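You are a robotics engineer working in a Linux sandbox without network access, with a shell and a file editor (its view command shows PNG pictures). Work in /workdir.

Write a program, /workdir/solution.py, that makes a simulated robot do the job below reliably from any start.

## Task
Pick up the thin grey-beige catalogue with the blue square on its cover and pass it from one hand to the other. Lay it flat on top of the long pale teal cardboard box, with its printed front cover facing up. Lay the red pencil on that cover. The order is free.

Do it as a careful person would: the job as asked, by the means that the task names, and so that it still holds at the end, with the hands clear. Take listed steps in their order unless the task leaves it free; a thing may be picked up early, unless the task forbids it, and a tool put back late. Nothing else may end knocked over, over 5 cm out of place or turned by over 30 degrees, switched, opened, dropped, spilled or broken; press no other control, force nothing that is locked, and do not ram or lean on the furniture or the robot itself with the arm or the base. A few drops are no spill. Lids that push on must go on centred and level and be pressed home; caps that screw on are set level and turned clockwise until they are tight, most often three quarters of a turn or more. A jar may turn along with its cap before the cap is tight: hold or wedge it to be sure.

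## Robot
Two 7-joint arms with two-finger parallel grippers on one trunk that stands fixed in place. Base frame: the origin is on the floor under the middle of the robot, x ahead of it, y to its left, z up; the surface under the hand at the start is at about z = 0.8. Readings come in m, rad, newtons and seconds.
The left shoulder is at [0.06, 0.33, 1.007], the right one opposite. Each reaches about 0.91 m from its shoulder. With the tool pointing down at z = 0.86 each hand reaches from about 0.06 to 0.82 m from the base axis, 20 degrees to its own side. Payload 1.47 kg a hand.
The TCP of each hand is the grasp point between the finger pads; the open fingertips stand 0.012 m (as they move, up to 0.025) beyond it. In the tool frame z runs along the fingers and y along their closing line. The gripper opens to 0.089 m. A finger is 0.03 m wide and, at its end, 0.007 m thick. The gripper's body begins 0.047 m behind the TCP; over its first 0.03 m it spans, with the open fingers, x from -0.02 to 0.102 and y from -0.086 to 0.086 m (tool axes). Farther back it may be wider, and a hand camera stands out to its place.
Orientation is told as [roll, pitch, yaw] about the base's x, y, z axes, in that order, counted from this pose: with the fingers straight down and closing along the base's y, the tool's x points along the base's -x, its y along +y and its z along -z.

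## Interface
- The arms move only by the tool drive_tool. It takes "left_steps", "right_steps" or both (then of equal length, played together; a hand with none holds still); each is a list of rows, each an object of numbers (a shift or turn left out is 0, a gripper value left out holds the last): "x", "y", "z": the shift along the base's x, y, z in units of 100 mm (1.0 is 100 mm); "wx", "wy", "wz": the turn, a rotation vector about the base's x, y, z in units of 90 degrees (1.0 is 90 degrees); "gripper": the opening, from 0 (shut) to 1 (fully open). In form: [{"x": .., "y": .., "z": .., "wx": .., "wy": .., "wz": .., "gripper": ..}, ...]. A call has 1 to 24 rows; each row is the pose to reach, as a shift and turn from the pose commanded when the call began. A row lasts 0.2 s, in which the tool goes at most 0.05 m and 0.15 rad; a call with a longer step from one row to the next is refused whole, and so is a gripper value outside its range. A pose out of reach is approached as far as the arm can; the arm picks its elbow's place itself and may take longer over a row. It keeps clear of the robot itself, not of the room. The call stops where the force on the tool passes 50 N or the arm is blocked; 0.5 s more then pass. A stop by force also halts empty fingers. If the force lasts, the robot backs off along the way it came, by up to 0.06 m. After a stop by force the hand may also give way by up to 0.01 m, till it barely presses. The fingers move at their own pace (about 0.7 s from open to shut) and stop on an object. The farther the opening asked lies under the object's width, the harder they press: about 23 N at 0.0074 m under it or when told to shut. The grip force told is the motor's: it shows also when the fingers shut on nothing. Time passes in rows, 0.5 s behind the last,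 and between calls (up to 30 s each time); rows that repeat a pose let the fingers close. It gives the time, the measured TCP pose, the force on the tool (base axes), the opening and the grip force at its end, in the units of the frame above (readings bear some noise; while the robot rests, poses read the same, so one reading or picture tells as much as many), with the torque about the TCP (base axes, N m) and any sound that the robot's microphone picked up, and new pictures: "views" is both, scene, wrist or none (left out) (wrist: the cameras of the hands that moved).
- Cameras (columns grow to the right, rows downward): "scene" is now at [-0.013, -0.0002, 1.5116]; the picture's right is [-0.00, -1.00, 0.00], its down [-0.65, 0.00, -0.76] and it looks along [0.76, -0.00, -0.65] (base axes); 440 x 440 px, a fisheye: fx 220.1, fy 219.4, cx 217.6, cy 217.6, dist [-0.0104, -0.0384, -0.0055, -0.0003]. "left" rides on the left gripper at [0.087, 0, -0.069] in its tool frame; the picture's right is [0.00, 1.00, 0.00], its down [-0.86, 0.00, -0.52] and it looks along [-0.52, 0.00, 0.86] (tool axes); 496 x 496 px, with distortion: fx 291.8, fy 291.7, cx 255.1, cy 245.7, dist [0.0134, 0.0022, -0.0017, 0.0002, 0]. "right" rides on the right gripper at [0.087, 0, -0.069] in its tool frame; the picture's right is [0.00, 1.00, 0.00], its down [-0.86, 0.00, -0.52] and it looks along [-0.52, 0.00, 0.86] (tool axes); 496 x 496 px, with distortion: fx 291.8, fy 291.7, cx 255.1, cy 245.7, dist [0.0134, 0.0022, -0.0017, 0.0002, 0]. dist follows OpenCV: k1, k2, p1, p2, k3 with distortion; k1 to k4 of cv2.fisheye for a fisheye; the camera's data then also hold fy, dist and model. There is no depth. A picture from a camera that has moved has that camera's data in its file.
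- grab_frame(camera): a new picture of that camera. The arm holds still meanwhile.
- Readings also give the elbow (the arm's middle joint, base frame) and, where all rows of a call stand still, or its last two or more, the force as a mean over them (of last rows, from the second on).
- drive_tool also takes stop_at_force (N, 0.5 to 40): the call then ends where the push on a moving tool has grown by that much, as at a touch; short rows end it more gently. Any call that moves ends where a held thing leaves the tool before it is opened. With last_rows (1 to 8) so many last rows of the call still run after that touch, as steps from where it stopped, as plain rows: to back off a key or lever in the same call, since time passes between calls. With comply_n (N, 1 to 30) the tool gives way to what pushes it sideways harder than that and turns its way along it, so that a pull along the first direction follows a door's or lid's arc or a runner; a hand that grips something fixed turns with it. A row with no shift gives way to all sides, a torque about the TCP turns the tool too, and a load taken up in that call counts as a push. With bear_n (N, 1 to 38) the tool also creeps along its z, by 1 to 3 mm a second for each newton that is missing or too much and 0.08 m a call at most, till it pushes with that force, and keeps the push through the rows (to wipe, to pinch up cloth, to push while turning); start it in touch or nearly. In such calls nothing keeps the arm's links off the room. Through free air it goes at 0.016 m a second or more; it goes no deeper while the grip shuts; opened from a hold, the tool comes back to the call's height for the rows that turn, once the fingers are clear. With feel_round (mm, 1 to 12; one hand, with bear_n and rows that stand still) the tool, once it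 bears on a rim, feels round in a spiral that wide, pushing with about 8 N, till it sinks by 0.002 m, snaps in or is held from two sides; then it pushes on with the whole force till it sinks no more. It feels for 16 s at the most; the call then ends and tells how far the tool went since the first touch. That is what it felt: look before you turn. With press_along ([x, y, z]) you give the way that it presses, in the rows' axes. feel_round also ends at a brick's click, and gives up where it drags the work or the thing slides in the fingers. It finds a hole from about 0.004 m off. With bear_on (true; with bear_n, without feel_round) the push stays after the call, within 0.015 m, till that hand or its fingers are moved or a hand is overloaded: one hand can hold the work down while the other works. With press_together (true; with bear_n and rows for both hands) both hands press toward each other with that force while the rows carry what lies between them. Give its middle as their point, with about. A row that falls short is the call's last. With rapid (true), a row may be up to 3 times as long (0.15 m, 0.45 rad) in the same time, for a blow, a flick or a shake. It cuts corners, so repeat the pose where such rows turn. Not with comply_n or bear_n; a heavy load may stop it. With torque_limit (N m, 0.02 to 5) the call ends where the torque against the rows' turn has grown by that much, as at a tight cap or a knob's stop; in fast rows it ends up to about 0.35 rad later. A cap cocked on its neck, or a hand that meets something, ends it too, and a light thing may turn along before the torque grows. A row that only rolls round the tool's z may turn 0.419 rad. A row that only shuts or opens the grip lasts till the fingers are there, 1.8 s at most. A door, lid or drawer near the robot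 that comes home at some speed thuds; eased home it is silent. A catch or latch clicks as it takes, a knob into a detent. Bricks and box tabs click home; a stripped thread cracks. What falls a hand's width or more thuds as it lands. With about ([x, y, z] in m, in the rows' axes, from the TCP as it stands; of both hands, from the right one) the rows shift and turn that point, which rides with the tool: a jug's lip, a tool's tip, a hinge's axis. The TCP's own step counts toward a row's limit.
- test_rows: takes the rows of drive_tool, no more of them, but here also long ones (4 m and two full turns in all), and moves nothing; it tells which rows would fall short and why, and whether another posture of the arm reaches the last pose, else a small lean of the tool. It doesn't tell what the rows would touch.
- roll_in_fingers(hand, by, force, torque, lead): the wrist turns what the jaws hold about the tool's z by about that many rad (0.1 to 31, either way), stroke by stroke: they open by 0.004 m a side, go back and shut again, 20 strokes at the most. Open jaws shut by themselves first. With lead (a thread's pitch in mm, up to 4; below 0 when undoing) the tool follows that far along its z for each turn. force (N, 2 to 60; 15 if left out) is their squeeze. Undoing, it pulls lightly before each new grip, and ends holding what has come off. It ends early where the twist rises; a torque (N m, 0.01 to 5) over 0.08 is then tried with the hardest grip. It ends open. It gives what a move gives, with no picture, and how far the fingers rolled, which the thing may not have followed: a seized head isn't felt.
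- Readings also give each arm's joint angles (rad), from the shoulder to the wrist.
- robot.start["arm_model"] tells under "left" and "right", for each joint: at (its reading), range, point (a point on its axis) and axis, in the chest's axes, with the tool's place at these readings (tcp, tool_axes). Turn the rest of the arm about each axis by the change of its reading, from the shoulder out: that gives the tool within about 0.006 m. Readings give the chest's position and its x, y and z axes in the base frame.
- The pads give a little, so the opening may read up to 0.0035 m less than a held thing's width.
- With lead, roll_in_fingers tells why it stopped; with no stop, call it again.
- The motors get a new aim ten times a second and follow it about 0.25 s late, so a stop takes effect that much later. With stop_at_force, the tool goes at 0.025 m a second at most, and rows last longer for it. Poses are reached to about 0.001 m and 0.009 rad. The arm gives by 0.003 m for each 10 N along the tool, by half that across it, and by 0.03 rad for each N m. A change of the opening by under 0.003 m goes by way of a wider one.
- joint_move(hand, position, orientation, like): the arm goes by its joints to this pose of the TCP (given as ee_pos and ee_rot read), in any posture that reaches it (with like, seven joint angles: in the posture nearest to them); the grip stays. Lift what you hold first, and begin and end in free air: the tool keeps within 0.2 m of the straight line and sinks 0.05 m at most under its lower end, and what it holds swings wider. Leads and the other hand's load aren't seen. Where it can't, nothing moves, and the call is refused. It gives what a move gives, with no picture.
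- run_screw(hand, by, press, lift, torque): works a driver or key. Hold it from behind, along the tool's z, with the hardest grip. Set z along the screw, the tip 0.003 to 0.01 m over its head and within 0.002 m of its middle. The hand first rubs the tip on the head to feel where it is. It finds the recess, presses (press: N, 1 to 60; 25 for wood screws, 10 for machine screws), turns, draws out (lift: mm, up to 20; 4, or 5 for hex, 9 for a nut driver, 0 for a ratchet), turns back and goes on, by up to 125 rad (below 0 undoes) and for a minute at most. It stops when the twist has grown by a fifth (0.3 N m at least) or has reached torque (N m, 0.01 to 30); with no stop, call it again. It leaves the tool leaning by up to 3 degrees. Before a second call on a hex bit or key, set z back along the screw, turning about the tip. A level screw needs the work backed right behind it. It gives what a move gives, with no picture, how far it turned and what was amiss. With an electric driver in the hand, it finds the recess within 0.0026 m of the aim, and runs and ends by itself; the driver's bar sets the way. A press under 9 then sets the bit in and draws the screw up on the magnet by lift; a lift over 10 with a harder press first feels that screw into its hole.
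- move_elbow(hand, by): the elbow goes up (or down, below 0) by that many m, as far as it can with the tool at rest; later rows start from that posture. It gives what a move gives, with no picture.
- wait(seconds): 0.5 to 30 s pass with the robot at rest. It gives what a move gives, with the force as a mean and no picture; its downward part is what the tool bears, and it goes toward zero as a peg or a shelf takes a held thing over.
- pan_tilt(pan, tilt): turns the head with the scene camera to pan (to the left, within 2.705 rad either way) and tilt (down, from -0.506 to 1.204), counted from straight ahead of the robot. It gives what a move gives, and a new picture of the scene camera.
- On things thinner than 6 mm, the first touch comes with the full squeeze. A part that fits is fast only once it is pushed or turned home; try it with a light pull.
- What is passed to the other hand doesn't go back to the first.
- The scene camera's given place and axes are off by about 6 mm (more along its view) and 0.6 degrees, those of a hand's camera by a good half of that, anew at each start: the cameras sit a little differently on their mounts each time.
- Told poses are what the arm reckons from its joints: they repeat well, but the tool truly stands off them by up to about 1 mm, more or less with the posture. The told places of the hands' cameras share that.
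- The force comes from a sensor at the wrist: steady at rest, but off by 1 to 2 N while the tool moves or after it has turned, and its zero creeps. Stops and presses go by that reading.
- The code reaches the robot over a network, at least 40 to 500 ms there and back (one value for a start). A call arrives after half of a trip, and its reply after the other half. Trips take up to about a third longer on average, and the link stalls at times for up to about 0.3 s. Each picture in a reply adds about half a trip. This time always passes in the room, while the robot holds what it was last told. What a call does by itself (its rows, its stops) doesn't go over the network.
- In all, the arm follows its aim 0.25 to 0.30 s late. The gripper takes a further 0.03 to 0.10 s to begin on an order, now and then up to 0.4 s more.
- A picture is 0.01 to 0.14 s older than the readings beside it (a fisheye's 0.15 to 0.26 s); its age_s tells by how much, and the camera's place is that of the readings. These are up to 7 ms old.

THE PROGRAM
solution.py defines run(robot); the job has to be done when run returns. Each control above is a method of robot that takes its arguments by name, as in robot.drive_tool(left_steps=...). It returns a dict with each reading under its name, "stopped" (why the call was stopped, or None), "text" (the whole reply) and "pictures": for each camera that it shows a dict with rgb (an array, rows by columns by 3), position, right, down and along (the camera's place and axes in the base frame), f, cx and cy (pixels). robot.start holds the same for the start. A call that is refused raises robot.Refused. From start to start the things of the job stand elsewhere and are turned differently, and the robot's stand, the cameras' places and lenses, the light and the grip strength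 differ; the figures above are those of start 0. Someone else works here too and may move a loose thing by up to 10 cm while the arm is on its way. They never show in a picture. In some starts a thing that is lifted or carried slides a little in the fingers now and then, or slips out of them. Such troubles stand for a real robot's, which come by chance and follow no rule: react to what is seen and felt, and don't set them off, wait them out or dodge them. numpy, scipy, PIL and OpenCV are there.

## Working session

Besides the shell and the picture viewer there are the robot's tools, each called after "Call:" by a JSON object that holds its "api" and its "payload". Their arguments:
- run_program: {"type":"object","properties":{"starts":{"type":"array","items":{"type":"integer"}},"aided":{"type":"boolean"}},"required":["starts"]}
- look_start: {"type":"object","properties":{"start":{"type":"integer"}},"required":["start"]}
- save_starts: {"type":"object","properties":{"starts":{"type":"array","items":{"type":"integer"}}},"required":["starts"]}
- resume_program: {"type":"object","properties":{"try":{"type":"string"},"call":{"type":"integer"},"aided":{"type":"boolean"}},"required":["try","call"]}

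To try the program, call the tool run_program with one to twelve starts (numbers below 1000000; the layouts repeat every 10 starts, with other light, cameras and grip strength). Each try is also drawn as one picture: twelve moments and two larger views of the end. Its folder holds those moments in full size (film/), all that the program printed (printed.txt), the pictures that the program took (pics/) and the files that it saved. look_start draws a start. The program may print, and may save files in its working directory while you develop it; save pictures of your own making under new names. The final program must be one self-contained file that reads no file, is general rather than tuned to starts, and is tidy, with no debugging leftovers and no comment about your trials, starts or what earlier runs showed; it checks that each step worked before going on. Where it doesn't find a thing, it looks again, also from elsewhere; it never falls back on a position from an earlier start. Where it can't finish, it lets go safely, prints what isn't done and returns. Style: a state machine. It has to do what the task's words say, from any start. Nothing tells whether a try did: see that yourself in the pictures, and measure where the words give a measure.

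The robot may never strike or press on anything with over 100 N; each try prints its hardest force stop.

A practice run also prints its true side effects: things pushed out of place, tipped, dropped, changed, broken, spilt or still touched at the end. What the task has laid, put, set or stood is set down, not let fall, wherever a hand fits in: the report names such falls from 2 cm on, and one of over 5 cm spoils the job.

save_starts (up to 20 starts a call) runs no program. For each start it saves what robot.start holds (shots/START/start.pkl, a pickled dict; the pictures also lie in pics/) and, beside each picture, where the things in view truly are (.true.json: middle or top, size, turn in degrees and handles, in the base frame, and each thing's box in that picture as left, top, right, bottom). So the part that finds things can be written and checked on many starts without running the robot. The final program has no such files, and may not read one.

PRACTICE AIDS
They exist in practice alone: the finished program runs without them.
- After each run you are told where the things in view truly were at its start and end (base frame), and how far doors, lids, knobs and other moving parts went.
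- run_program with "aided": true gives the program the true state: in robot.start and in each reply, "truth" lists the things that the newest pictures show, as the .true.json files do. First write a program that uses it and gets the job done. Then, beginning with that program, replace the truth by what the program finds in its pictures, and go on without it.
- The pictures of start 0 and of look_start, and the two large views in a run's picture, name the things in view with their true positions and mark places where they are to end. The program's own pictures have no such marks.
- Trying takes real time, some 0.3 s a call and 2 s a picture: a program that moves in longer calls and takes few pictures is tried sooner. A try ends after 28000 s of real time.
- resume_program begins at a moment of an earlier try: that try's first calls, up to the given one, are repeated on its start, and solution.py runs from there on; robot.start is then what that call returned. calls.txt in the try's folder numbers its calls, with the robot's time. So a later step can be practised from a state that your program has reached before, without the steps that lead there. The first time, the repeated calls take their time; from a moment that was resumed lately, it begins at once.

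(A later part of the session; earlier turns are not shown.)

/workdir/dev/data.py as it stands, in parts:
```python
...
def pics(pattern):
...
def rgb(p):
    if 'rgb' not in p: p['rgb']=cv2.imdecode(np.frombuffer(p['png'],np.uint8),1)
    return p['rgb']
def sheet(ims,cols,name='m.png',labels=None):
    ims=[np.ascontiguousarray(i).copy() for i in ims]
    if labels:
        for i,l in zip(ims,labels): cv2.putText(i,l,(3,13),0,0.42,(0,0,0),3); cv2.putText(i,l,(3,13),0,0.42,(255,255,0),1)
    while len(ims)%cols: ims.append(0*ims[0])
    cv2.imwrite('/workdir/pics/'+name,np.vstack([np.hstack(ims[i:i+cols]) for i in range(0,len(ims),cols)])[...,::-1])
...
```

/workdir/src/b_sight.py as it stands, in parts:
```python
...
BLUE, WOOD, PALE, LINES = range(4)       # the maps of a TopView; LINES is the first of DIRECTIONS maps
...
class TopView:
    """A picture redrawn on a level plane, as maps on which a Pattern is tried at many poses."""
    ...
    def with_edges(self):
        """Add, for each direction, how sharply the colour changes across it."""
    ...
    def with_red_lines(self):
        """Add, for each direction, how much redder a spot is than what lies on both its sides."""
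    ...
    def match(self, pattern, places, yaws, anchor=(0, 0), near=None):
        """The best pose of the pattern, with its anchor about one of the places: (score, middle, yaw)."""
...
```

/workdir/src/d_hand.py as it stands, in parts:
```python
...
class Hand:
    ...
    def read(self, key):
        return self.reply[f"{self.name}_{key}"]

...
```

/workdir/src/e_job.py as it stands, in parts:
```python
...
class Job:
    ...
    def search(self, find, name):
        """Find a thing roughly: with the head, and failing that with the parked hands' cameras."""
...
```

View /workdir/runs/017_start20/film.png

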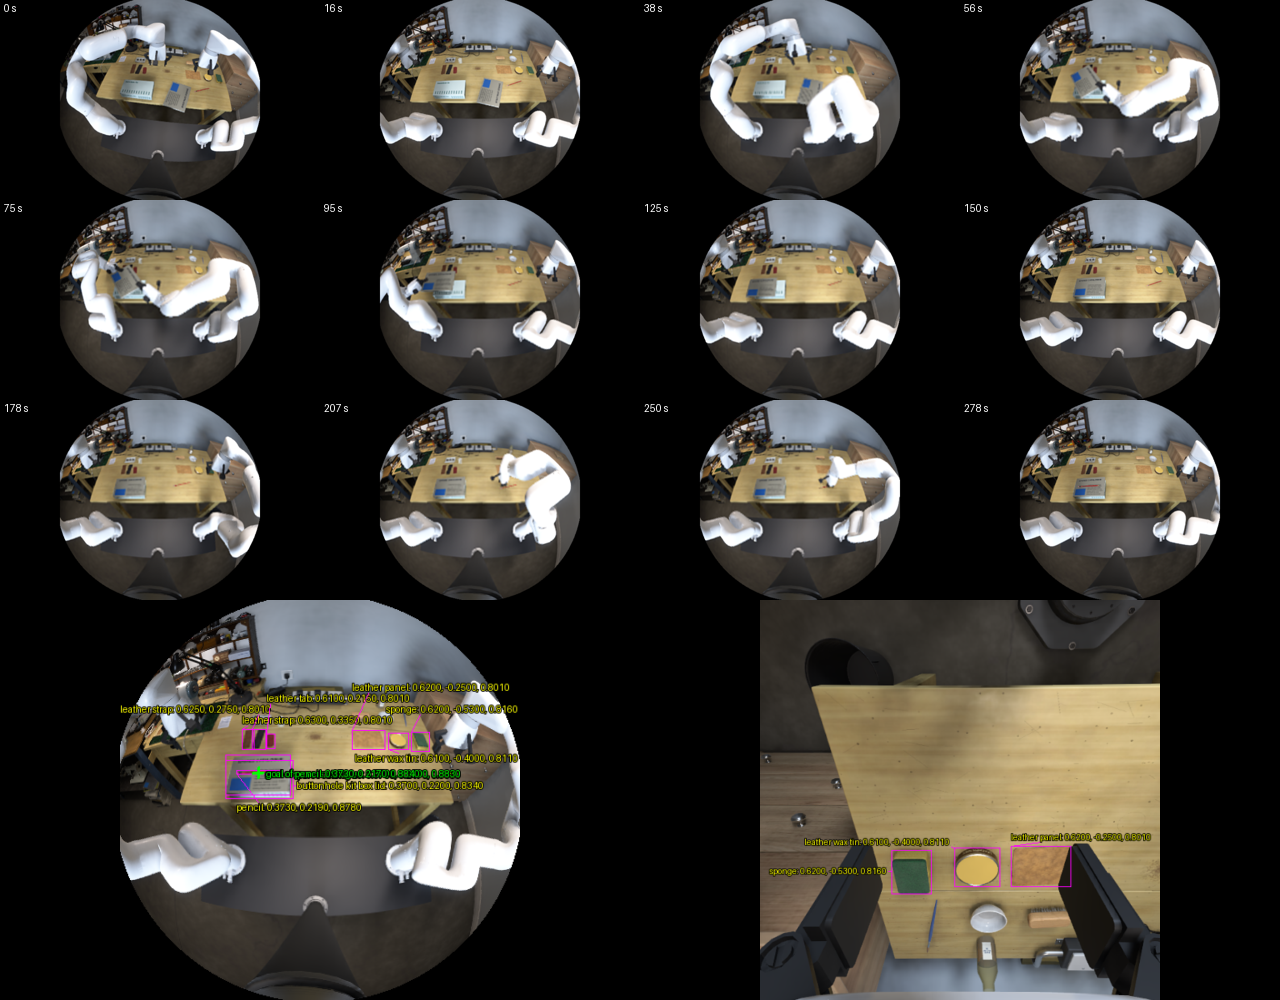

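Call:
{"api": "run_program", "payload": {"starts": [25,27,28,29,30,31,32,33,34,35,36,37], "aided": true}}

```text
start 25: the program ran to its end; ended at 226 s after 94 calls; force stops 0; side effects: none; picture: runs/018_start25/film.png
truly, at the start (base frame, m): spares catalogue middle [0.313, -0.024, 0.805], turned 169.0 degrees; buttonhole kit box lid middle [0.32, 0.22, 0.834], turned -90.0 degrees; pencil middle [0.308, -0.273, 0.804], turned 51.0 degrees; leather tab middle [0.56, 0.215, 0.801], turned -83.0 degrees; leather panel middle [0.57, -0.25, 0.801], turned -87.0 degrees; heavy thread spool middle [0.67, 0.175, 0.822], turned -90.0 degrees; leather strap middle [0.575, 0.275, 0.801], turned -95.0 degrees; leather wax tin middle [0.56, -0.4, 0.811], turned -90.0 degrees; leather strap middle [0.58, 0.335, 0.801], turned -86.0 degrees; empty bobbin middle [0.71, 0.258, 0.809], turned -90.0 degrees; nail brush middle [0.72, -0.23, 0.817], turned -85.0 degrees; bobbin tray middle [0.71, 0.29, 0.806], turned -94.0 degrees; dip dish middle [0.72, -0.37, 0.815], turned -90.0 degrees; sponge middle [0.57, -0.53, 0.816]
truly, at the end (base frame, m): spares catalogue middle [0.324, 0.221, 0.868], turned -90.0 degrees; buttonhole kit box lid middle [0.32, 0.22, 0.834], turned -90.0 degrees; pencil middle [0.323, 0.229, 0.878], turned 90.0 degrees; leather wax tin middle [0.56, -0.4, 0.811], turned -90.0 degrees; leather strap middle [0.58, 0.335, 0.801], turned -86.0 degrees; sponge middle [0.57, -0.53, 0.816]; leather strap middle [0.575, 0.275, 0.801], turned -95.0 degrees; leather panel middle [0.57, -0.25, 0.801], turned -87.0 degrees; leather tab middle [0.56, 0.215, 0.801], turned -83.0 degrees
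truly, parts that move: knee lever turns from 0 (shut) to 12 (open) degrees: -0 at the start, -0 to -0 on the way, -0 at the end
DONE cpu 14

start 27: the program ran to its end; ended at 267 s after 117 calls; force stops 0; side effects: none; picture: runs/018_start27/film.png
truly, at the start (base frame, m): spares catalogue middle [0.262, -0.162, 0.805], turned -173.0 degrees; buttonhole kit box lid middle [0.27, 0.22, 0.834], turned -90.0 degrees; pencil middle [0.428, -0.074, 0.804], turned -66.0 degrees; leather panel middle [0.52, -0.25, 0.801], turned -87.0 degrees; leather tab middle [0.51, 0.215, 0.801], turned -83.0 degrees; leather strap middle [0.525, 0.275, 0.801], turned -95.0 degrees; nail brush middle [0.67, -0.23, 0.817], turned -85.0 degrees; leather strap middle [0.53, 0.335, 0.801], turned -86.0 degrees; heavy thread spool middle [0.62, 0.175, 0.822], turned -90.0 degrees; leather wax tin middle [0.51, -0.4, 0.811], turned -90.0 degrees; empty bobbin middle [0.66, 0.258, 0.809], turned -90.0 degrees; empty bobbin middle [0.66, 0.29, 0.809], turned -90.0 degrees; bobbin tray middle [0.66, 0.29, 0.806], turned -94.0 degrees; full bobbin middle [0.66, 0.322, 0.809], turned -90.0 degrees; dip dish middle [0.67, -0.37, 0.815], turned -90.0 degrees; sponge middle [0.52, -0.53, 0.816]
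truly, at the end (base frame, m): spares catalogue middle [0.272, 0.221, 0.868], turned -88.0 degrees; buttonhole kit box lid middle [0.27, 0.22, 0.834], turned -90.0 degrees; pencil middle [0.269, 0.219, 0.878], turned -87.0 degrees; leather wax tin middle [0.51, -0.4, 0.811], turned -90.0 degrees; sponge middle [0.52, -0.53, 0.816]; leather strap middle [0.53, 0.335, 0.801], turned -86.0 degrees; leather strap middle [0.525, 0.275, 0.801], turned -95.0 degrees; leather panel middle [0.52, -0.25, 0.801], turned -87.0 degrees; leather tab middle [0.51, 0.215, 0.801], turned -83.0 degrees; full bobbin middle [0.66, 0.322, 0.809], turned -90.0 degrees; empty bobbin middle [0.66, 0.29, 0.809], turned -90.0 degrees; bobbin tray middle [0.66, 0.29, 0.806], turned -94.0 degrees; empty bobbin middle [0.66, 0.258, 0.809], turned -90.0 degrees; dip dish middle [0.67, -0.37, 0.815], turned -90.0 degrees; repair ticket middle [0.684, 0.515, 0.801], its own corners [[0.632, 0.547, 0.8], [0.637, 0.477, 0.8], [0.737, 0.484, 0.8], [0.732, 0.554, 0.8]], 100% lying open; heavy thread spool middle [0.62, 0.175, 0.822], turned -90.0 degrees
truly, parts that move: knee lever turns from 0 (shut) to 12 (open) degrees: -0 at the start, -0 to -0 on the way, -0 at the end
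DONE cpu 20

start 28: the program ran to its end; ended at 242 s after 107 calls; force stops 0; side effects: none; picture: runs/018_start28/film.png
truly, at the start (base frame, m): spares catalogue middle [0.305, -0.092, 0.805], turned 109.0 degrees; buttonhole kit box lid middle [0.32, 0.22, 0.834], turned -90.0 degrees; pencil middle [0.364, -0.281, 0.804], turned -175.0 degrees; leather tab middle [0.56, 0.215, 0.801], turned -83.0 degrees; heavy thread spool middle [0.67, 0.175, 0.822], turned -90.0 degrees; leather strap middle [0.575, 0.275, 0.801], turned -95.0 degrees; leather panel middle [0.57, -0.25, 0.801], turned -87.0 degrees; empty bobbin middle [0.71, 0.258, 0.809], turned -90.0 degrees; leather strap middle [0.58, 0.335, 0.801], turned -86.0 degrees; leather wax tin middle [0.56, -0.4, 0.811], turned -90.0 degrees; empty bobbin middle [0.71, 0.29, 0.809], turned -90.0 degrees; bobbin tray middle [0.71, 0.29, 0.806], turned -94.0 degrees; full bobbin middle [0.71, 0.322, 0.809], turned -90.0 degrees; sewing machine plug middle [0.885, 0.09, 0.845], turned -90.0 degrees; nail brush middle [0.72, -0.23, 0.817], turned -85.0 degrees; desk lamp plug middle [0.885, -0.01, 0.845], turned -90.0 degrees
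truly, at the end (base frame, m): spares catalogue middle [0.328, 0.22, 0.868], turned 89.0 degrees; buttonhole kit box lid middle [0.32, 0.22, 0.834], turned -90.0 degrees; pencil middle [0.332, 0.229, 0.878], turned 90.0 degrees; leather wax tin middle [0.56, -0.4, 0.811], turned -90.0 degrees; leather strap middle [0.58, 0.335, 0.801], turned -86.0 degrees; sponge middle [0.57, -0.53, 0.816]; leather strap middle [0.575, 0.275, 0.801], turned -95.0 degrees; leather panel middle [0.57, -0.25, 0.801], turned -87.0 degrees; leather tab middle [0.56, 0.215, 0.801], turned -83.0 degrees
truly, parts that move: knee lever turns from 0 (shut) to 12 (open) degrees: -0 at the start, -0 to -0 on the way, -0 at the end
DONE cpu 18

start 29: the program ran to its end; ended at 214 s after 93 calls; force stops 0; side effects: none; picture: runs/018_start29/film.png
truly, at the start (base frame, m): spares catalogue middle [0.36, -0.054, 0.805], turned 171.0 degrees; buttonhole kit box lid middle [0.37, 0.22, 0.834], turned -90.0 degrees; pencil middle [0.33, -0.304, 0.804], turned -135.0 degrees; leather panel middle [0.62, -0.25, 0.801], turned -87.0 degrees; leather wax tin middle [0.61, -0.4, 0.811], turned -90.0 degrees; nail brush middle [0.77, -0.23, 0.817], turned -85.0 degrees; leather tab middle [0.61, 0.215, 0.801], turned -83.0 degrees; dip dish middle [0.77, -0.37, 0.815], turned -90.0 degrees; leather strap middle [0.625, 0.275, 0.801], turned -95.0 degrees; sponge middle [0.62, -0.53, 0.816]; heavy thread spool middle [0.72, 0.175, 0.822], turned -90.0 degrees; leather strap middle [0.63, 0.335, 0.801], turned -86.0 degrees; sewing machine oil bottle middle [0.9, -0.37, 0.856], turned -90.0 degrees; empty bobbin middle [0.76, 0.258, 0.809], turned -90.0 degrees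; empty bobbin middle [0.76, 0.29, 0.809], turned -90.0 degrees; bobbin tray middle [0.76, 0.29, 0.806], turned -94.0 degrees
truly, at the end (base frame, m): spares catalogue middle [0.373, 0.214, 0.868], turned -90.0 degrees; buttonhole kit box lid middle [0.37, 0.22, 0.834], turned -90.0 degrees; pencil middle [0.375, 0.211, 0.878], turned -91.0 degrees; leather wax tin middle [0.61, -0.4, 0.811], turned -90.0 degrees; leather strap middle [0.63, 0.335, 0.801], turned -86.0 degrees; sponge middle [0.62, -0.53, 0.816]; leather strap middle [0.625, 0.275, 0.801], turned -95.0 degrees; leather tab middle [0.61, 0.215, 0.801], turned -83.0 degrees; leather panel middle [0.62, -0.25, 0.801], turned -87.0 degrees
truly, parts that move: knee lever turns from 0 (shut) to 12 (open) degrees: -0 at the start, -0 to -0 on the way, -0 at the end
DONE cpu 15

start 30: the program ran to its end; ended at 176 s after 92 calls; force stops 0; side effects: none; picture: runs/018_start30/film.png
truly, at the start (base frame, m): spares catalogue middle [0.367, -0.104, 0.805], turned 165.0 degrees; buttonhole kit box lid middle [0.37, 0.22, 0.834], turned -90.0 degrees; pencil middle [0.457, -0.324, 0.804], turned -69.0 degrees; leather tab middle [0.61, 0.215, 0.801], turned -83.0 degrees; leather strap middle [0.625, 0.275, 0.801], turned -95.0 degrees; leather panel middle [0.62, -0.25, 0.801], turned -87.0 degrees; heavy thread spool middle [0.72, 0.175, 0.822], turned -90.0 degrees; leather strap middle [0.63, 0.335, 0.801], turned -86.0 degrees; leather wax tin middle [0.61, -0.4, 0.811], turned -90.0 degrees; empty bobbin middle [0.76, 0.258, 0.809], turned -90.0 degrees; empty bobbin middle [0.76, 0.29, 0.809], turned -90.0 degrees; bobbin tray middle [0.76, 0.29, 0.806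], turned -94.0 degrees; full bobbin middle [0.76, 0.322, 0.809], turned -90.0 degrees; sponge middle [0.62, -0.53, 0.816]
truly, at the end (base frame, m): spares catalogue middle [0.372, 0.211, 0.868], turned -89.0 degrees; buttonhole kit box lid middle [0.37, 0.22, 0.834], turned -90.0 degrees; pencil middle [0.369, 0.208, 0.878], turned -88.0 degrees; leather wax tin middle [0.61, -0.4, 0.811], turned -90.0 degrees; leather strap middle [0.63, 0.335, 0.801], turned -86.0 degrees; sponge middle [0.62, -0.53, 0.816]; leather strap middle [0.625, 0.275, 0.801], turned -95.0 degrees; leather tab middle [0.61, 0.215, 0.801], turned -83.0 degrees; leather panel middle [0.62, -0.25, 0.801], turned -87.0 degrees
truly, parts that move: knee lever turns from 0 (shut) to 12 (open) degrees: -0 at the start, -0 to -0 on the way, -0 at the end
DONE cpu 16

start 31: the program ran to its end; ended at 215 s after 107 calls; force stops 0; side effects: none; picture: runs/018_start31/film.png
truly, at the start (base frame, m): spares catalogue middle [0.346, -0.175, 0.805], turned 86.0 degrees; buttonhole kit box lid middle [0.37, 0.17, 0.834], turned -90.0 degrees; pencil middle [0.465, -0.448, 0.804], turned -92.0 degrees; leather panel middle [0.62, -0.3, 0.801], turned -87.0 degrees; leather wax tin middle [0.61, -0.45, 0.811], turned -90.0 degrees; leather tab middle [0.61, 0.165, 0.801], turned -83.0 degrees; heavy thread spool middle [0.72, 0.125, 0.822], turned -90.0 degrees; sponge middle [0.62, -0.58, 0.816]; leather strap middle [0.625, 0.225, 0.801], turned -95.0 degrees; nail brush middle [0.77, -0.28, 0.817], turned -85.0 degrees; dip dish middle [0.77, -0.42, 0.815], turned -90.0 degrees; leather strap middle [0.63, 0.285, 0.801], turned -86.0 degrees
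truly, at the end (base frame, m): spares catalogue middle [0.375, 0.163, 0.868], turned 90.0 degrees; buttonhole kit box lid middle [0.37, 0.17, 0.834], turned -90.0 degrees; pencil middle [0.375, 0.162, 0.878], turned -90.0 degrees; leather wax tin middle [0.61, -0.45, 0.811], turned -90.0 degrees; leather strap middle [0.63, 0.285, 0.801], turned -86.0 degrees; leather panel middle [0.62, -0.3, 0.801], turned -87.0 degrees; sponge middle [0.62, -0.58, 0.816]; leather strap middle [0.625, 0.225, 0.801], turned -95.0 degrees
truly, parts that move: knee lever turns from 0 (shut) to 12 (open) degrees: -0 at the start, -0 to -0 on the way, -0 at the end
DONE cpu 20

start 32: the program ran to its end; ended at 217 s after 105 calls; force stops 0; side effects: none; picture: runs/018_start32/film.png
truly, at the start (base frame, m): spares catalogue middle [0.322, -0.074, 0.805], turned 179.0 degrees; buttonhole kit box lid middle [0.32, 0.22, 0.834], turned -90.0 degrees; pencil middle [0.401, -0.226, 0.804], turned -26.0 degrees; leather tab middle [0.56, 0.215, 0.801], turned -83.0 degrees; leather strap middle [0.575, 0.275, 0.801], turned -95.0 degrees; leather panel middle [0.57, -0.25, 0.801], turned -87.0 degrees; leather strap middle [0.58, 0.335, 0.801], turned -86.0 degrees; heavy thread spool middle [0.67, 0.175, 0.822], turned -90.0 degrees; leather wax tin middle [0.56, -0.4, 0.811], turned -90.0 degrees; empty bobbin middle [0.71, 0.258, 0.809], turned -90.0 degrees; empty bobbin middle [0.71, 0.29, 0.809], turned -90.0 degrees; bobbin tray middle [0.71, 0.29, 0.806], turned -94.0 degrees; full bobbin middle [0.71, 0.322, 0.809], turned -90.0 degrees; nail brush middle [0.72, -0.23, 0.817], turned -85.0 degrees; sponge middle [0.57, -0.53, 0.816]
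truly, at the end (base frame, m): spares catalogue middle [0.315, 0.225, 0.868], turned -89.0 degrees; buttonhole kit box lid middle [0.32, 0.22, 0.834], turned -90.0 degrees; pencil middle [0.308, 0.225, 0.878], turned -90.0 degrees; leather wax tin middle [0.56, -0.4, 0.811], turned -90.0 degrees; leather strap middle [0.58, 0.335, 0.801], turned -86.0 degrees; sponge middle [0.57, -0.53, 0.816]; leather strap middle [0.575, 0.275, 0.801], turned -95.0 degrees; leather tab middle [0.56, 0.215, 0.801], turned -83.0 degrees; leather panel middle [0.57, -0.25, 0.801], turned -87.0 degrees
truly, parts that move: knee lever turns from 0 (shut) to 12 (open) degrees: -0 at the start, -0 to -0 on the way, -0 at the end
DONE cpu 18

start 33: the program ran to its end; ended at 187 s after 94 calls; force stops 0; side effects: none; picture: runs/018_start33/film.png
truly, at the start (base frame, m): spares catalogue middle [0.319, -0.109, 0.805], turned -35.0 degrees; buttonhole kit box lid middle [0.32, 0.17, 0.834], turned -90.0 degrees; pencil middle [0.385, -0.441, 0.804], turned 28.0 degrees; leather panel middle [0.57, -0.3, 0.801], turned -87.0 degrees; leather wax tin middle [0.56, -0.45, 0.811], turned -90.0 degrees; leather tab middle [0.56, 0.165, 0.801], turned -83.0 degrees; heavy thread spool middle [0.67, 0.125, 0.822], turned -90.0 degrees; leather strap middle [0.575, 0.225, 0.801], turned -95.0 degrees; sponge middle [0.57, -0.58, 0.816]; nail brush middle [0.72, -0.28, 0.817], turned -85.0 degrees; leather strap middle [0.58, 0.285, 0.801], turned -86.0 degrees; dip dish middle [0.72, -0.42, 0.815], turned -90.0 degrees; empty bobbin middle [0.71, 0.24, 0.809], turned -90.0 degrees
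truly, at the end (base frame, m): spares catalogue middle [0.324, 0.166, 0.868], turned 90.0 degrees; buttonhole kit box lid middle [0.32, 0.17, 0.834], turned -90.0 degrees; pencil middle [0.324, 0.166, 0.878], turned -90.0 degrees; leather wax tin middle [0.56, -0.45, 0.811], turned -90.0 degrees; leather strap middle [0.58, 0.285, 0.801], turned -86.0 degrees; leather panel middle [0.57, -0.3, 0.801], turned -87.0 degrees; sponge middle [0.57, -0.58, 0.816]; leather strap middle [0.575, 0.225, 0.801], turned -95.0 degrees; leather tab middle [0.56, 0.165, 0.801], turned -83.0 degrees
truly, parts that move: knee lever turns from 0 (shut) to 12 (open) degrees: -0 at the start, -0 to -0 on the way, -0 at the end
DONE cpu 15

start 34: the program ran to its end; ended at 186 s after 99 calls; force stops 0; side effects: none; picture: runs/018_start34/film.png
truly, at the start (base frame, m): spares catalogue middle [0.317, -0.095, 0.805], turned 23.0 degrees; buttonhole kit box lid middle [0.32, 0.22, 0.834], turned -90.0 degrees; pencil middle [0.419, -0.388, 0.804], turned 64.0 degrees; leather tab middle [0.56, 0.215, 0.801], turned -83.0 degrees; heavy thread spool middle [0.67, 0.175, 0.822], turned -90.0 degrees; leather strap middle [0.575, 0.275, 0.801], turned -95.0 degrees; leather wax tin middle [0.56, -0.4, 0.811], turned -90.0 degrees; leather strap middle [0.58, 0.335, 0.801], turned -86.0 degrees; leather panel middle [0.57, -0.25, 0.801], turned -87.0 degrees; sponge middle [0.57, -0.53, 0.816]; bobbin tray middle [0.71, 0.29, 0.806], turned -94.0 degrees; dip dish middle [0.72, -0.37, 0.815], turned -90.0 degrees; nail brush middle [0.72, -0.23, 0.817], turned -85.0 degrees
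truly, at the end (base frame, m): spares catalogue middle [0.325, 0.221, 0.868], turned 91.0 degrees; buttonhole kit box lid middle [0.32, 0.22, 0.834], turned -90.0 degrees; pencil middle [0.323, 0.228, 0.878], turned 90.0 degrees; leather wax tin middle [0.56, -0.4, 0.811], turned -90.0 degrees; leather strap middle [0.58, 0.335, 0.801], turned -86.0 degrees; sponge middle [0.57, -0.53, 0.816]; leather strap middle [0.575, 0.275, 0.801], turned -95.0 degrees; leather tab middle [0.56, 0.215, 0.801], turned -83.0 degrees; leather panel middle [0.57, -0.25, 0.801], turned -87.0 degrees
truly, parts that move: knee lever turns from 0 (shut) to 12 (open) degrees: -0 at the start, -0 to -0 on the way, -0 at the end
DONE cpu 18

start 35: the program ran to its end; ended at 236 s after 116 calls; force stops 0; side effects: none; picture: runs/018_start35/film.png
truly, at the start (base frame, m): spares catalogue middle [0.313, -0.024, 0.805], turned 169.0 degrees; buttonhole kit box lid middle [0.32, 0.22, 0.834], turned -90.0 degrees; pencil middle [0.308, -0.273, 0.804], turned 51.0 degrees; leather panel middle [0.57, -0.25, 0.801], turned -87.0 degrees; leather wax tin middle [0.56, -0.4, 0.811], turned -90.0 degrees; nail brush middle [0.72, -0.23, 0.817], turned -85.0 degrees; dip dish middle [0.72, -0.37, 0.815], turned -90.0 degrees; leather tab middle [0.56, 0.215, 0.801], turned -83.0 degrees; sponge middle [0.57, -0.53, 0.816]; leather strap middle [0.575, 0.275, 0.801], turned -95.0 degrees; heavy thread spool middle [0.67, 0.175, 0.822], turned -90.0 degrees; leather strap middle [0.58, 0.335, 0.801], turned -86.0 degrees; sewing machine oil bottle middle [0.85, -0.37, 0.856], turned -90.0 degrees
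truly, at the end (base frame, m): spares catalogue middle [0.329, 0.22, 0.868], turned -90.0 degrees; buttonhole kit box lid middle [0.32, 0.22, 0.834], turned -90.0 degrees; pencil middle [0.332, 0.225, 0.878], turned 90.0 degrees; leather wax tin middle [0.56, -0.4, 0.811], turned -90.0 degrees; leather strap middle [0.58, 0.335, 0.801], turned -86.0 degrees; sponge middle [0.57, -0.53, 0.816]; leather strap middle [0.575, 0.275, 0.801], turned -95.0 degrees; leather tab middle [0.56, 0.215, 0.801], turned -83.0 degrees; leather panel middle [0.57, -0.25, 0.801], turned -87.0 degrees
truly, parts that move: knee lever turns from 0 (shut) to 12 (open) degrees: -0 at the start, -0 to -0 on the way, -0 at the end
DONE cpu 21

start 36: the program ran to its end; ended at 200 s after 96 calls; force stops 0; side effects: none; picture: runs/018_start36/film.png
truly, at the start (base frame, m): spares catalogue middle [0.304, -0.055, 0.805], turned 0.0 degrees; buttonhole kit box lid middle [0.32, 0.22, 0.834], turned -90.0 degrees; pencil middle [0.307, -0.246, 0.804], turned -51.0 degrees; leather wax tin middle [0.56, -0.4, 0.811], turned -90.0 degrees; leather panel middle [0.57, -0.25, 0.801], turned -87.0 degrees; leather tab middle [0.56, 0.215, 0.801], turned -83.0 degrees; dip dish middle [0.72, -0.37, 0.815], turned -90.0 degrees; nail brush middle [0.72, -0.23, 0.817], turned -85.0 degrees; sponge middle [0.57, -0.53, 0.816]; leather strap middle [0.575, 0.275, 0.801], turned -95.0 degrees; heavy thread spool middle [0.67, 0.175, 0.822], turned -90.0 degrees; leather strap middle [0.58, 0.335, 0.801], turned -86.0 degrees; sewing machine oil bottle middle [0.85, -0.37, 0.856], turned -90.0 degrees; empty bobbin middle [0.71, 0.258, 0.809], turned -90.0 degrees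; bobbin tray middle [0.71, 0.29, 0.806], turned -94.0 degrees; art brush middle [0.79, -0.51, 0.805], turned -10.0 degrees
truly, at the end (base frame, m): spares catalogue middle [0.317, 0.222, 0.868], turned 91.0 degrees; buttonhole kit box lid middle [0.32, 0.22, 0.834], turned -90.0 degrees; pencil middle [0.315, 0.221, 0.878], turned -90.0 degrees; leather wax tin middle [0.56, -0.4, 0.811], turned -90.0 degrees; leather strap middle [0.58, 0.335, 0.801], turned -86.0 degrees; sponge middle [0.57, -0.53, 0.816]; leather strap middle [0.575, 0.275, 0.801], turned -95.0 degrees; leather tab middle [0.56, 0.215, 0.801], turned -83.0 degrees; leather panel middle [0.57, -0.25, 0.801], turned -87.0 degrees
truly, parts that move: knee lever turns from 0 (shut) to 12 (open) degrees: -0 at the start, -0 to -0 on the way, -0 at the end
DONE cpu 16

start 37: the program ran to its end; ended at 177 s after 92 calls; force stops 0; side effects: none; picture: runs/018_start37/film.png
truly, at the start (base frame, m): spares catalogue middle [0.262, -0.162, 0.805], turned -173.0 degrees; buttonhole kit box lid middle [0.27, 0.22, 0.834], turned -90.0 degrees; pencil middle [0.428, -0.074, 0.804], turned -66.0 degrees; leather tab middle [0.51, 0.215, 0.801], turned -83.0 degrees; heavy thread spool middle [0.62, 0.175, 0.822], turned -90.0 degrees; leather strap middle [0.525, 0.275, 0.801], turned -95.0 degrees; leather panel middle [0.52, -0.25, 0.801], turned -87.0 degrees; leather strap middle [0.53, 0.335, 0.801], turned -86.0 degrees; empty bobbin middle [0.66, 0.258, 0.809], turned -90.0 degrees; empty bobbin middle [0.66, 0.29, 0.809], turned -90.0 degrees; bobbin tray middle [0.66, 0.29, 0.806], turned -94.0 degrees; leather wax tin middle [0.51, -0.4, 0.811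], turned -90.0 degrees; nail brush middle [0.67, -0.23, 0.817], turned -85.0 degrees; dip dish middle [0.67, -0.37, 0.815], turned -90.0 degrees; sewing machine plug middle [0.835, 0.09, 0.845], turned -90.0 degrees; sponge middle [0.52, -0.53, 0.816]
truly, at the end (base frame, m): spares catalogue middle [0.268, 0.211, 0.868], turned -89.0 degrees; buttonhole kit box lid middle [0.27, 0.22, 0.834], turned -90.0 degrees; pencil middle [0.264, 0.202, 0.878], turned -89.0 degrees; leather wax tin middle [0.51, -0.4, 0.811], turned -90.0 degrees; sponge middle [0.52, -0.53, 0.816]; leather strap middle [0.53, 0.335, 0.801], turned -86.0 degrees; leather strap middle [0.525, 0.275, 0.801], turned -95.0 degrees; leather panel middle [0.52, -0.25, 0.801], turned -87.0 degrees; leather tab middle [0.51, 0.215, 0.801], turned -83.0 degrees; full bobbin middle [0.66, 0.322, 0.809], turned -90.0 degrees; empty bobbin middle [0.66, 0.29, 0.809], turned -90.0 degrees; bobbin tray middle [0.66, 0.29, 0.806], turned -94.0 degrees; empty bobbin middle [0.66, 0.258, 0.809], turned -90.0 degrees; dip dish middle [0.67, -0.37, 0.815], turned -90.0 degrees; repair ticket middle [0.684, 0.515, 0.801], its own corners [[0.632, 0.547, 0.8], [0.637, 0.477, 0.8], [0.737, 0.484, 0.8], [0.732, 0.554, 0.8]], 100% lying open; heavy thread spool middle [0.62, 0.175, 0.822], turned -90.0 degrees
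truly, parts that move: knee lever turns from 0 (shut) to 12 (open) degrees: -0 at the start, -0 to -0 on the way, -0 at the end
DONE cpu 15
```

```bash
cd /workdir/dev; cat > scan.py <<'E'
import sys,glob,re,collections,numpy as np
C=collections.Counter(); S=collections.defaultdict(list)
for d in sorted(sum([glob.glob('/workdir/runs/'+p) for p in sys.argv[1:]],[])):
    try: L=open(d+'/log.txt').read().split('\n')
    except Exception: continue
    name=d.split('/')[-1]; where='?'; notes=[]; cam={}
    for l in L:
        m=re.match(r'\s+#\d+ t\d+ (\w+) ([LR]) ',l)
        if m: where=m.group(1); hand=m.group(2)
        m=re.match(r'\s+#\d+ (\w+) PIC (\w+) uid (\d+)',l)
        if m: cam[m.group(3)]=(m.group(1),m.group(2))
        m=re.match(r'\s+#  SEE (\w+) uid (\d+) (NONE)? score ([\d.-]+)',l)
        if m:
            k=(m.group(1),)+cam.get(m.group(2),('?','?'))
            if m.group(3): notes.append('NONE %s %s %s %s'%(*k,m.group(4)))
            else: S[k].append(float(m.group(4)))
        if 'TEXT' in l:
            t=re.sub(r'[\d.]+','',l.split('TEXT')[1])[:60]; C[(where,hand,t)]+=1
            if 'heard' in l: notes.append(where+l.split('TEXT')[1])
        if 'STOP' in l: C[(where,hand,re.sub(r'[\d.]+','',l.split('STOP')[1])[20:70])]+=1
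        if 'TEST' in l: C[(l.split()[1],'TEST')]+=1
        if 'LOW ELBOW' in l: C[(where,'LOW')]+=1
        if l and not l.startswith('   #') and not l.startswith('Done'): notes.append(l[:110])
        m=re.search(r'F\[([^]]*)\]',l)
        if m and np.linalg.norm(eval(m.group(1)))>16: notes.append('F %s %s'%(where,m.group(1)))
    if notes: print(name,notes)
for k,v in sorted(C.items()): print(v,*k)
print('; '.join('%s/%s/%s %d %.2f-%.2f'%(k[0],k[1],k[2][0],len(v),min(v),max(v)) for k,v in sorted(S.items())))
E
python scan.py '017_*' '018_*'
cat > slip.py <<'E'
import sys,glob,re,numpy as np
# the catalogue's true pose in the holding hand, over time
from scipy.spatial.transform import Rotation
for d in sorted(sum([glob.glob('/workdir/runs/'+p) for p in sys.argv[1:]],[])):
    try: L=open(d+'/log.txt').read().split('\n')
    except Exception: continue
    H={}; cat=None; pen=None; out={}
    def rel(h,o):
        p,r,w,g=H[h]; A=Rotation.from_euler('xyz',r).as_matrix(); return (np.array(o[0])-p)@A
    for l in L:
        m=re.match(r'\s+#(\d+) t\d+ (\w+) ([LR]) p(\[.*?\]) r(\[.*?\]).* w([\d.]+) g(\d+)',l)
        if m: H[m.group(3)]=(np.array(eval(m.group(4))),eval(m.group(5)),float(m.group(6)),int(m.group(7))); last=m.group(3); where=m.group(2)
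        if 'TRUE' in l:
            for k,w in (('catalogue',0.011),('pencil',0.007)):
                m=re.search(k+r' (\[.*?\]) (-?\d+) t(\d+)',l)
                if m and H and abs(H[last][2]-w)<0.002 and H[last][3]>5 and np.linalg.norm(np.array(eval(m.group(1)))-H[last][0])<0.16:
                    out.setdefault((k[:3],last),[]).append(rel(last,(eval(m.group(1)),)))
    s=' '.join('%s%s %.0f'%(k[0],k[1],1000*np.linalg.norm(np.array(v)-v[0],axis=1).max()) for k,v in out.items())
    print(d.split('_start')[-1]+':',s,end=' | ')
E
python slip.py '016_*' '017_*' '018_*'
```

```text
017_start20 ['lay_pencil heard: thud', 'lay_pencil: the right hand was stopped: stopped in row 10 (right hand): the held thing left the tool; the comm', 'pick_pencil: the right hand does not hold the pencil']
018_start34 ['NONE find_pencil locate scene 0.25', 'NONE find_pencil pick_pencil scene 0.25', 'NONE find_pencil pick_pencil scene 0.24', 'NONE find_pencil pick_pencil scene 0.22', 'NONE find_pencil pick_pencil scene 0.19', 'NONE find_pencil pick_pencil scene 0.25', 'NONE find_pencil pick_pencil scene 0.25', 'NONE find_pencil pick_pencil scene 0.24', 'NONE find_pencil pick_pencil scene 0.21']
018_start36 ['NONE find_catalogue hand_over left 0.52']
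18 lay L : the force on the tool changed by as much as was 
1 lay_pencil R  heard: thud
18 lay_pencil R ): the force on the tool changed by as much as was
1 lay_pencil R ): the held thing left the tool; the commanded pos
20 pick_pencil R ): the force on the tool changed by as much as was
2 regroup R  right hand out of reach, approached as far as the arm can: 
8 slide R ): the force on the tool changed by as much as was
find_box/survey/l 18 0.88-1.09; find_box/survey/s 18 0.84-1.00; find_catalogue/centre/l 38 0.83-1.14; find_catalogue/hand_over/l 18 0.79-1.13; find_catalogue/inspect/l 18 0.84-1.13; find_catalogue/lay/r 18 0.94-1.08; find_catalogue/locate/s 20 0.97-1.09; find_catalogue/pick/l 66 0.83-1.16; find_catalogue/slide/r 8 1.03-1.18; find_pencil/inspect/l 18 0.52-0.72; find_pencil/locate/s 17 0.33-0.52; find_pencil/pick_pencil/r 44 0.51-0.73; find_pencil/pick_pencil/s 38 0.33-0.50; find_table/pick/l 28 0.14-0.59; find_table/survey/l 18 0.23-0.72; track_box/centre/l 38 0.00-0.19; track_box/inspect/l 18 0.00-0.19; track_box/lay/r 18 0.00-0.46
10: catR 5 catL 2 penR 1 | 11: catR 3 catL 2 penR 1 | 14: catR 5 catL 1 penR 1 | 15: catR 7 catL 2 penR 1 | 16: catR 6 catL 1 penR 1 | 17: catR 5 catL 1 penR 1 | 18: catR 3 catL 1 penR 0 | 19: catR 6 catL 1 penR 1 | 2: catR 6 catL 2 penR 1 | 23: catR 5 catL 2 penR 1 | 18: catR 3 catL 2 penR 0 | 2: catR 5 catL 2 penR 2 | 20: catR 9 catL 1 penR 3 | 21: catR 4 catL 1 penR 2 | 24: catR 7 catL 2 penR 1 | 26: catR 6 catL 2 penR 1 | 25: catR 8 catL 2 penR 2 | 27: catR 5 catL 1 penR 1 | 28: catR 2 catL 2 penR 1 | 29: catR 6 catL 2 penR 1 | 30: catR 8 catL 7 penR 2 | 31: catR 1 catL 3 penR 2 | 32: catR 5 catL 1 penR 2 | 33: catR 7 catL 1 penR 2 | 34: catR 7 catL 3 penR 1 | 35: catR 5 catL 2 penR 1 | 36: catR 5 catL 1 penR 1 | 37: catR 6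 catL 3 penR 1 | 
```

```bash
cd /workdir/dev; cat > t5.py <<'E'
from data import *
from lib import top
exec(open('/workdir/src/a_geometry.py').read()+open('/workdir/src/b_sight.py').read())
p=[p for p in pics('018_start34') if p['where']=='pick_pencil' and p['cam']=='scene'][0]; rgb(p)
q=[p for p in pics('018_start36') if p['where']=='hand_over'][0]; rgb(q)
v=TopView(p,0.804).with_red_lines()
m=(255*v.maps[LINES:].max(0)[::-1,::-1]).astype(np.uint8); m=np.dstack([m]*3)
t=q['truth']['catalogue']; w=TopView(q,t['centre'][2]+0.0055).with_edges()
n=(255*np.dstack([w.maps[WOOD],w.maps[LINES:].max(0),w.maps[BLUE]])[::-1,::-1]).astype(np.uint8)
f=lambda im:cv2.resize(im,(496,496),interpolation=cv2.INTER_AREA)
sheet([f(p['rgb']),f(cv2.resize(m[:,193:],None,fx=2,fy=2)),f(q['rgb']),f(n[:,60:420])],4)
E
python t5.py
```

```text
(no output)
```

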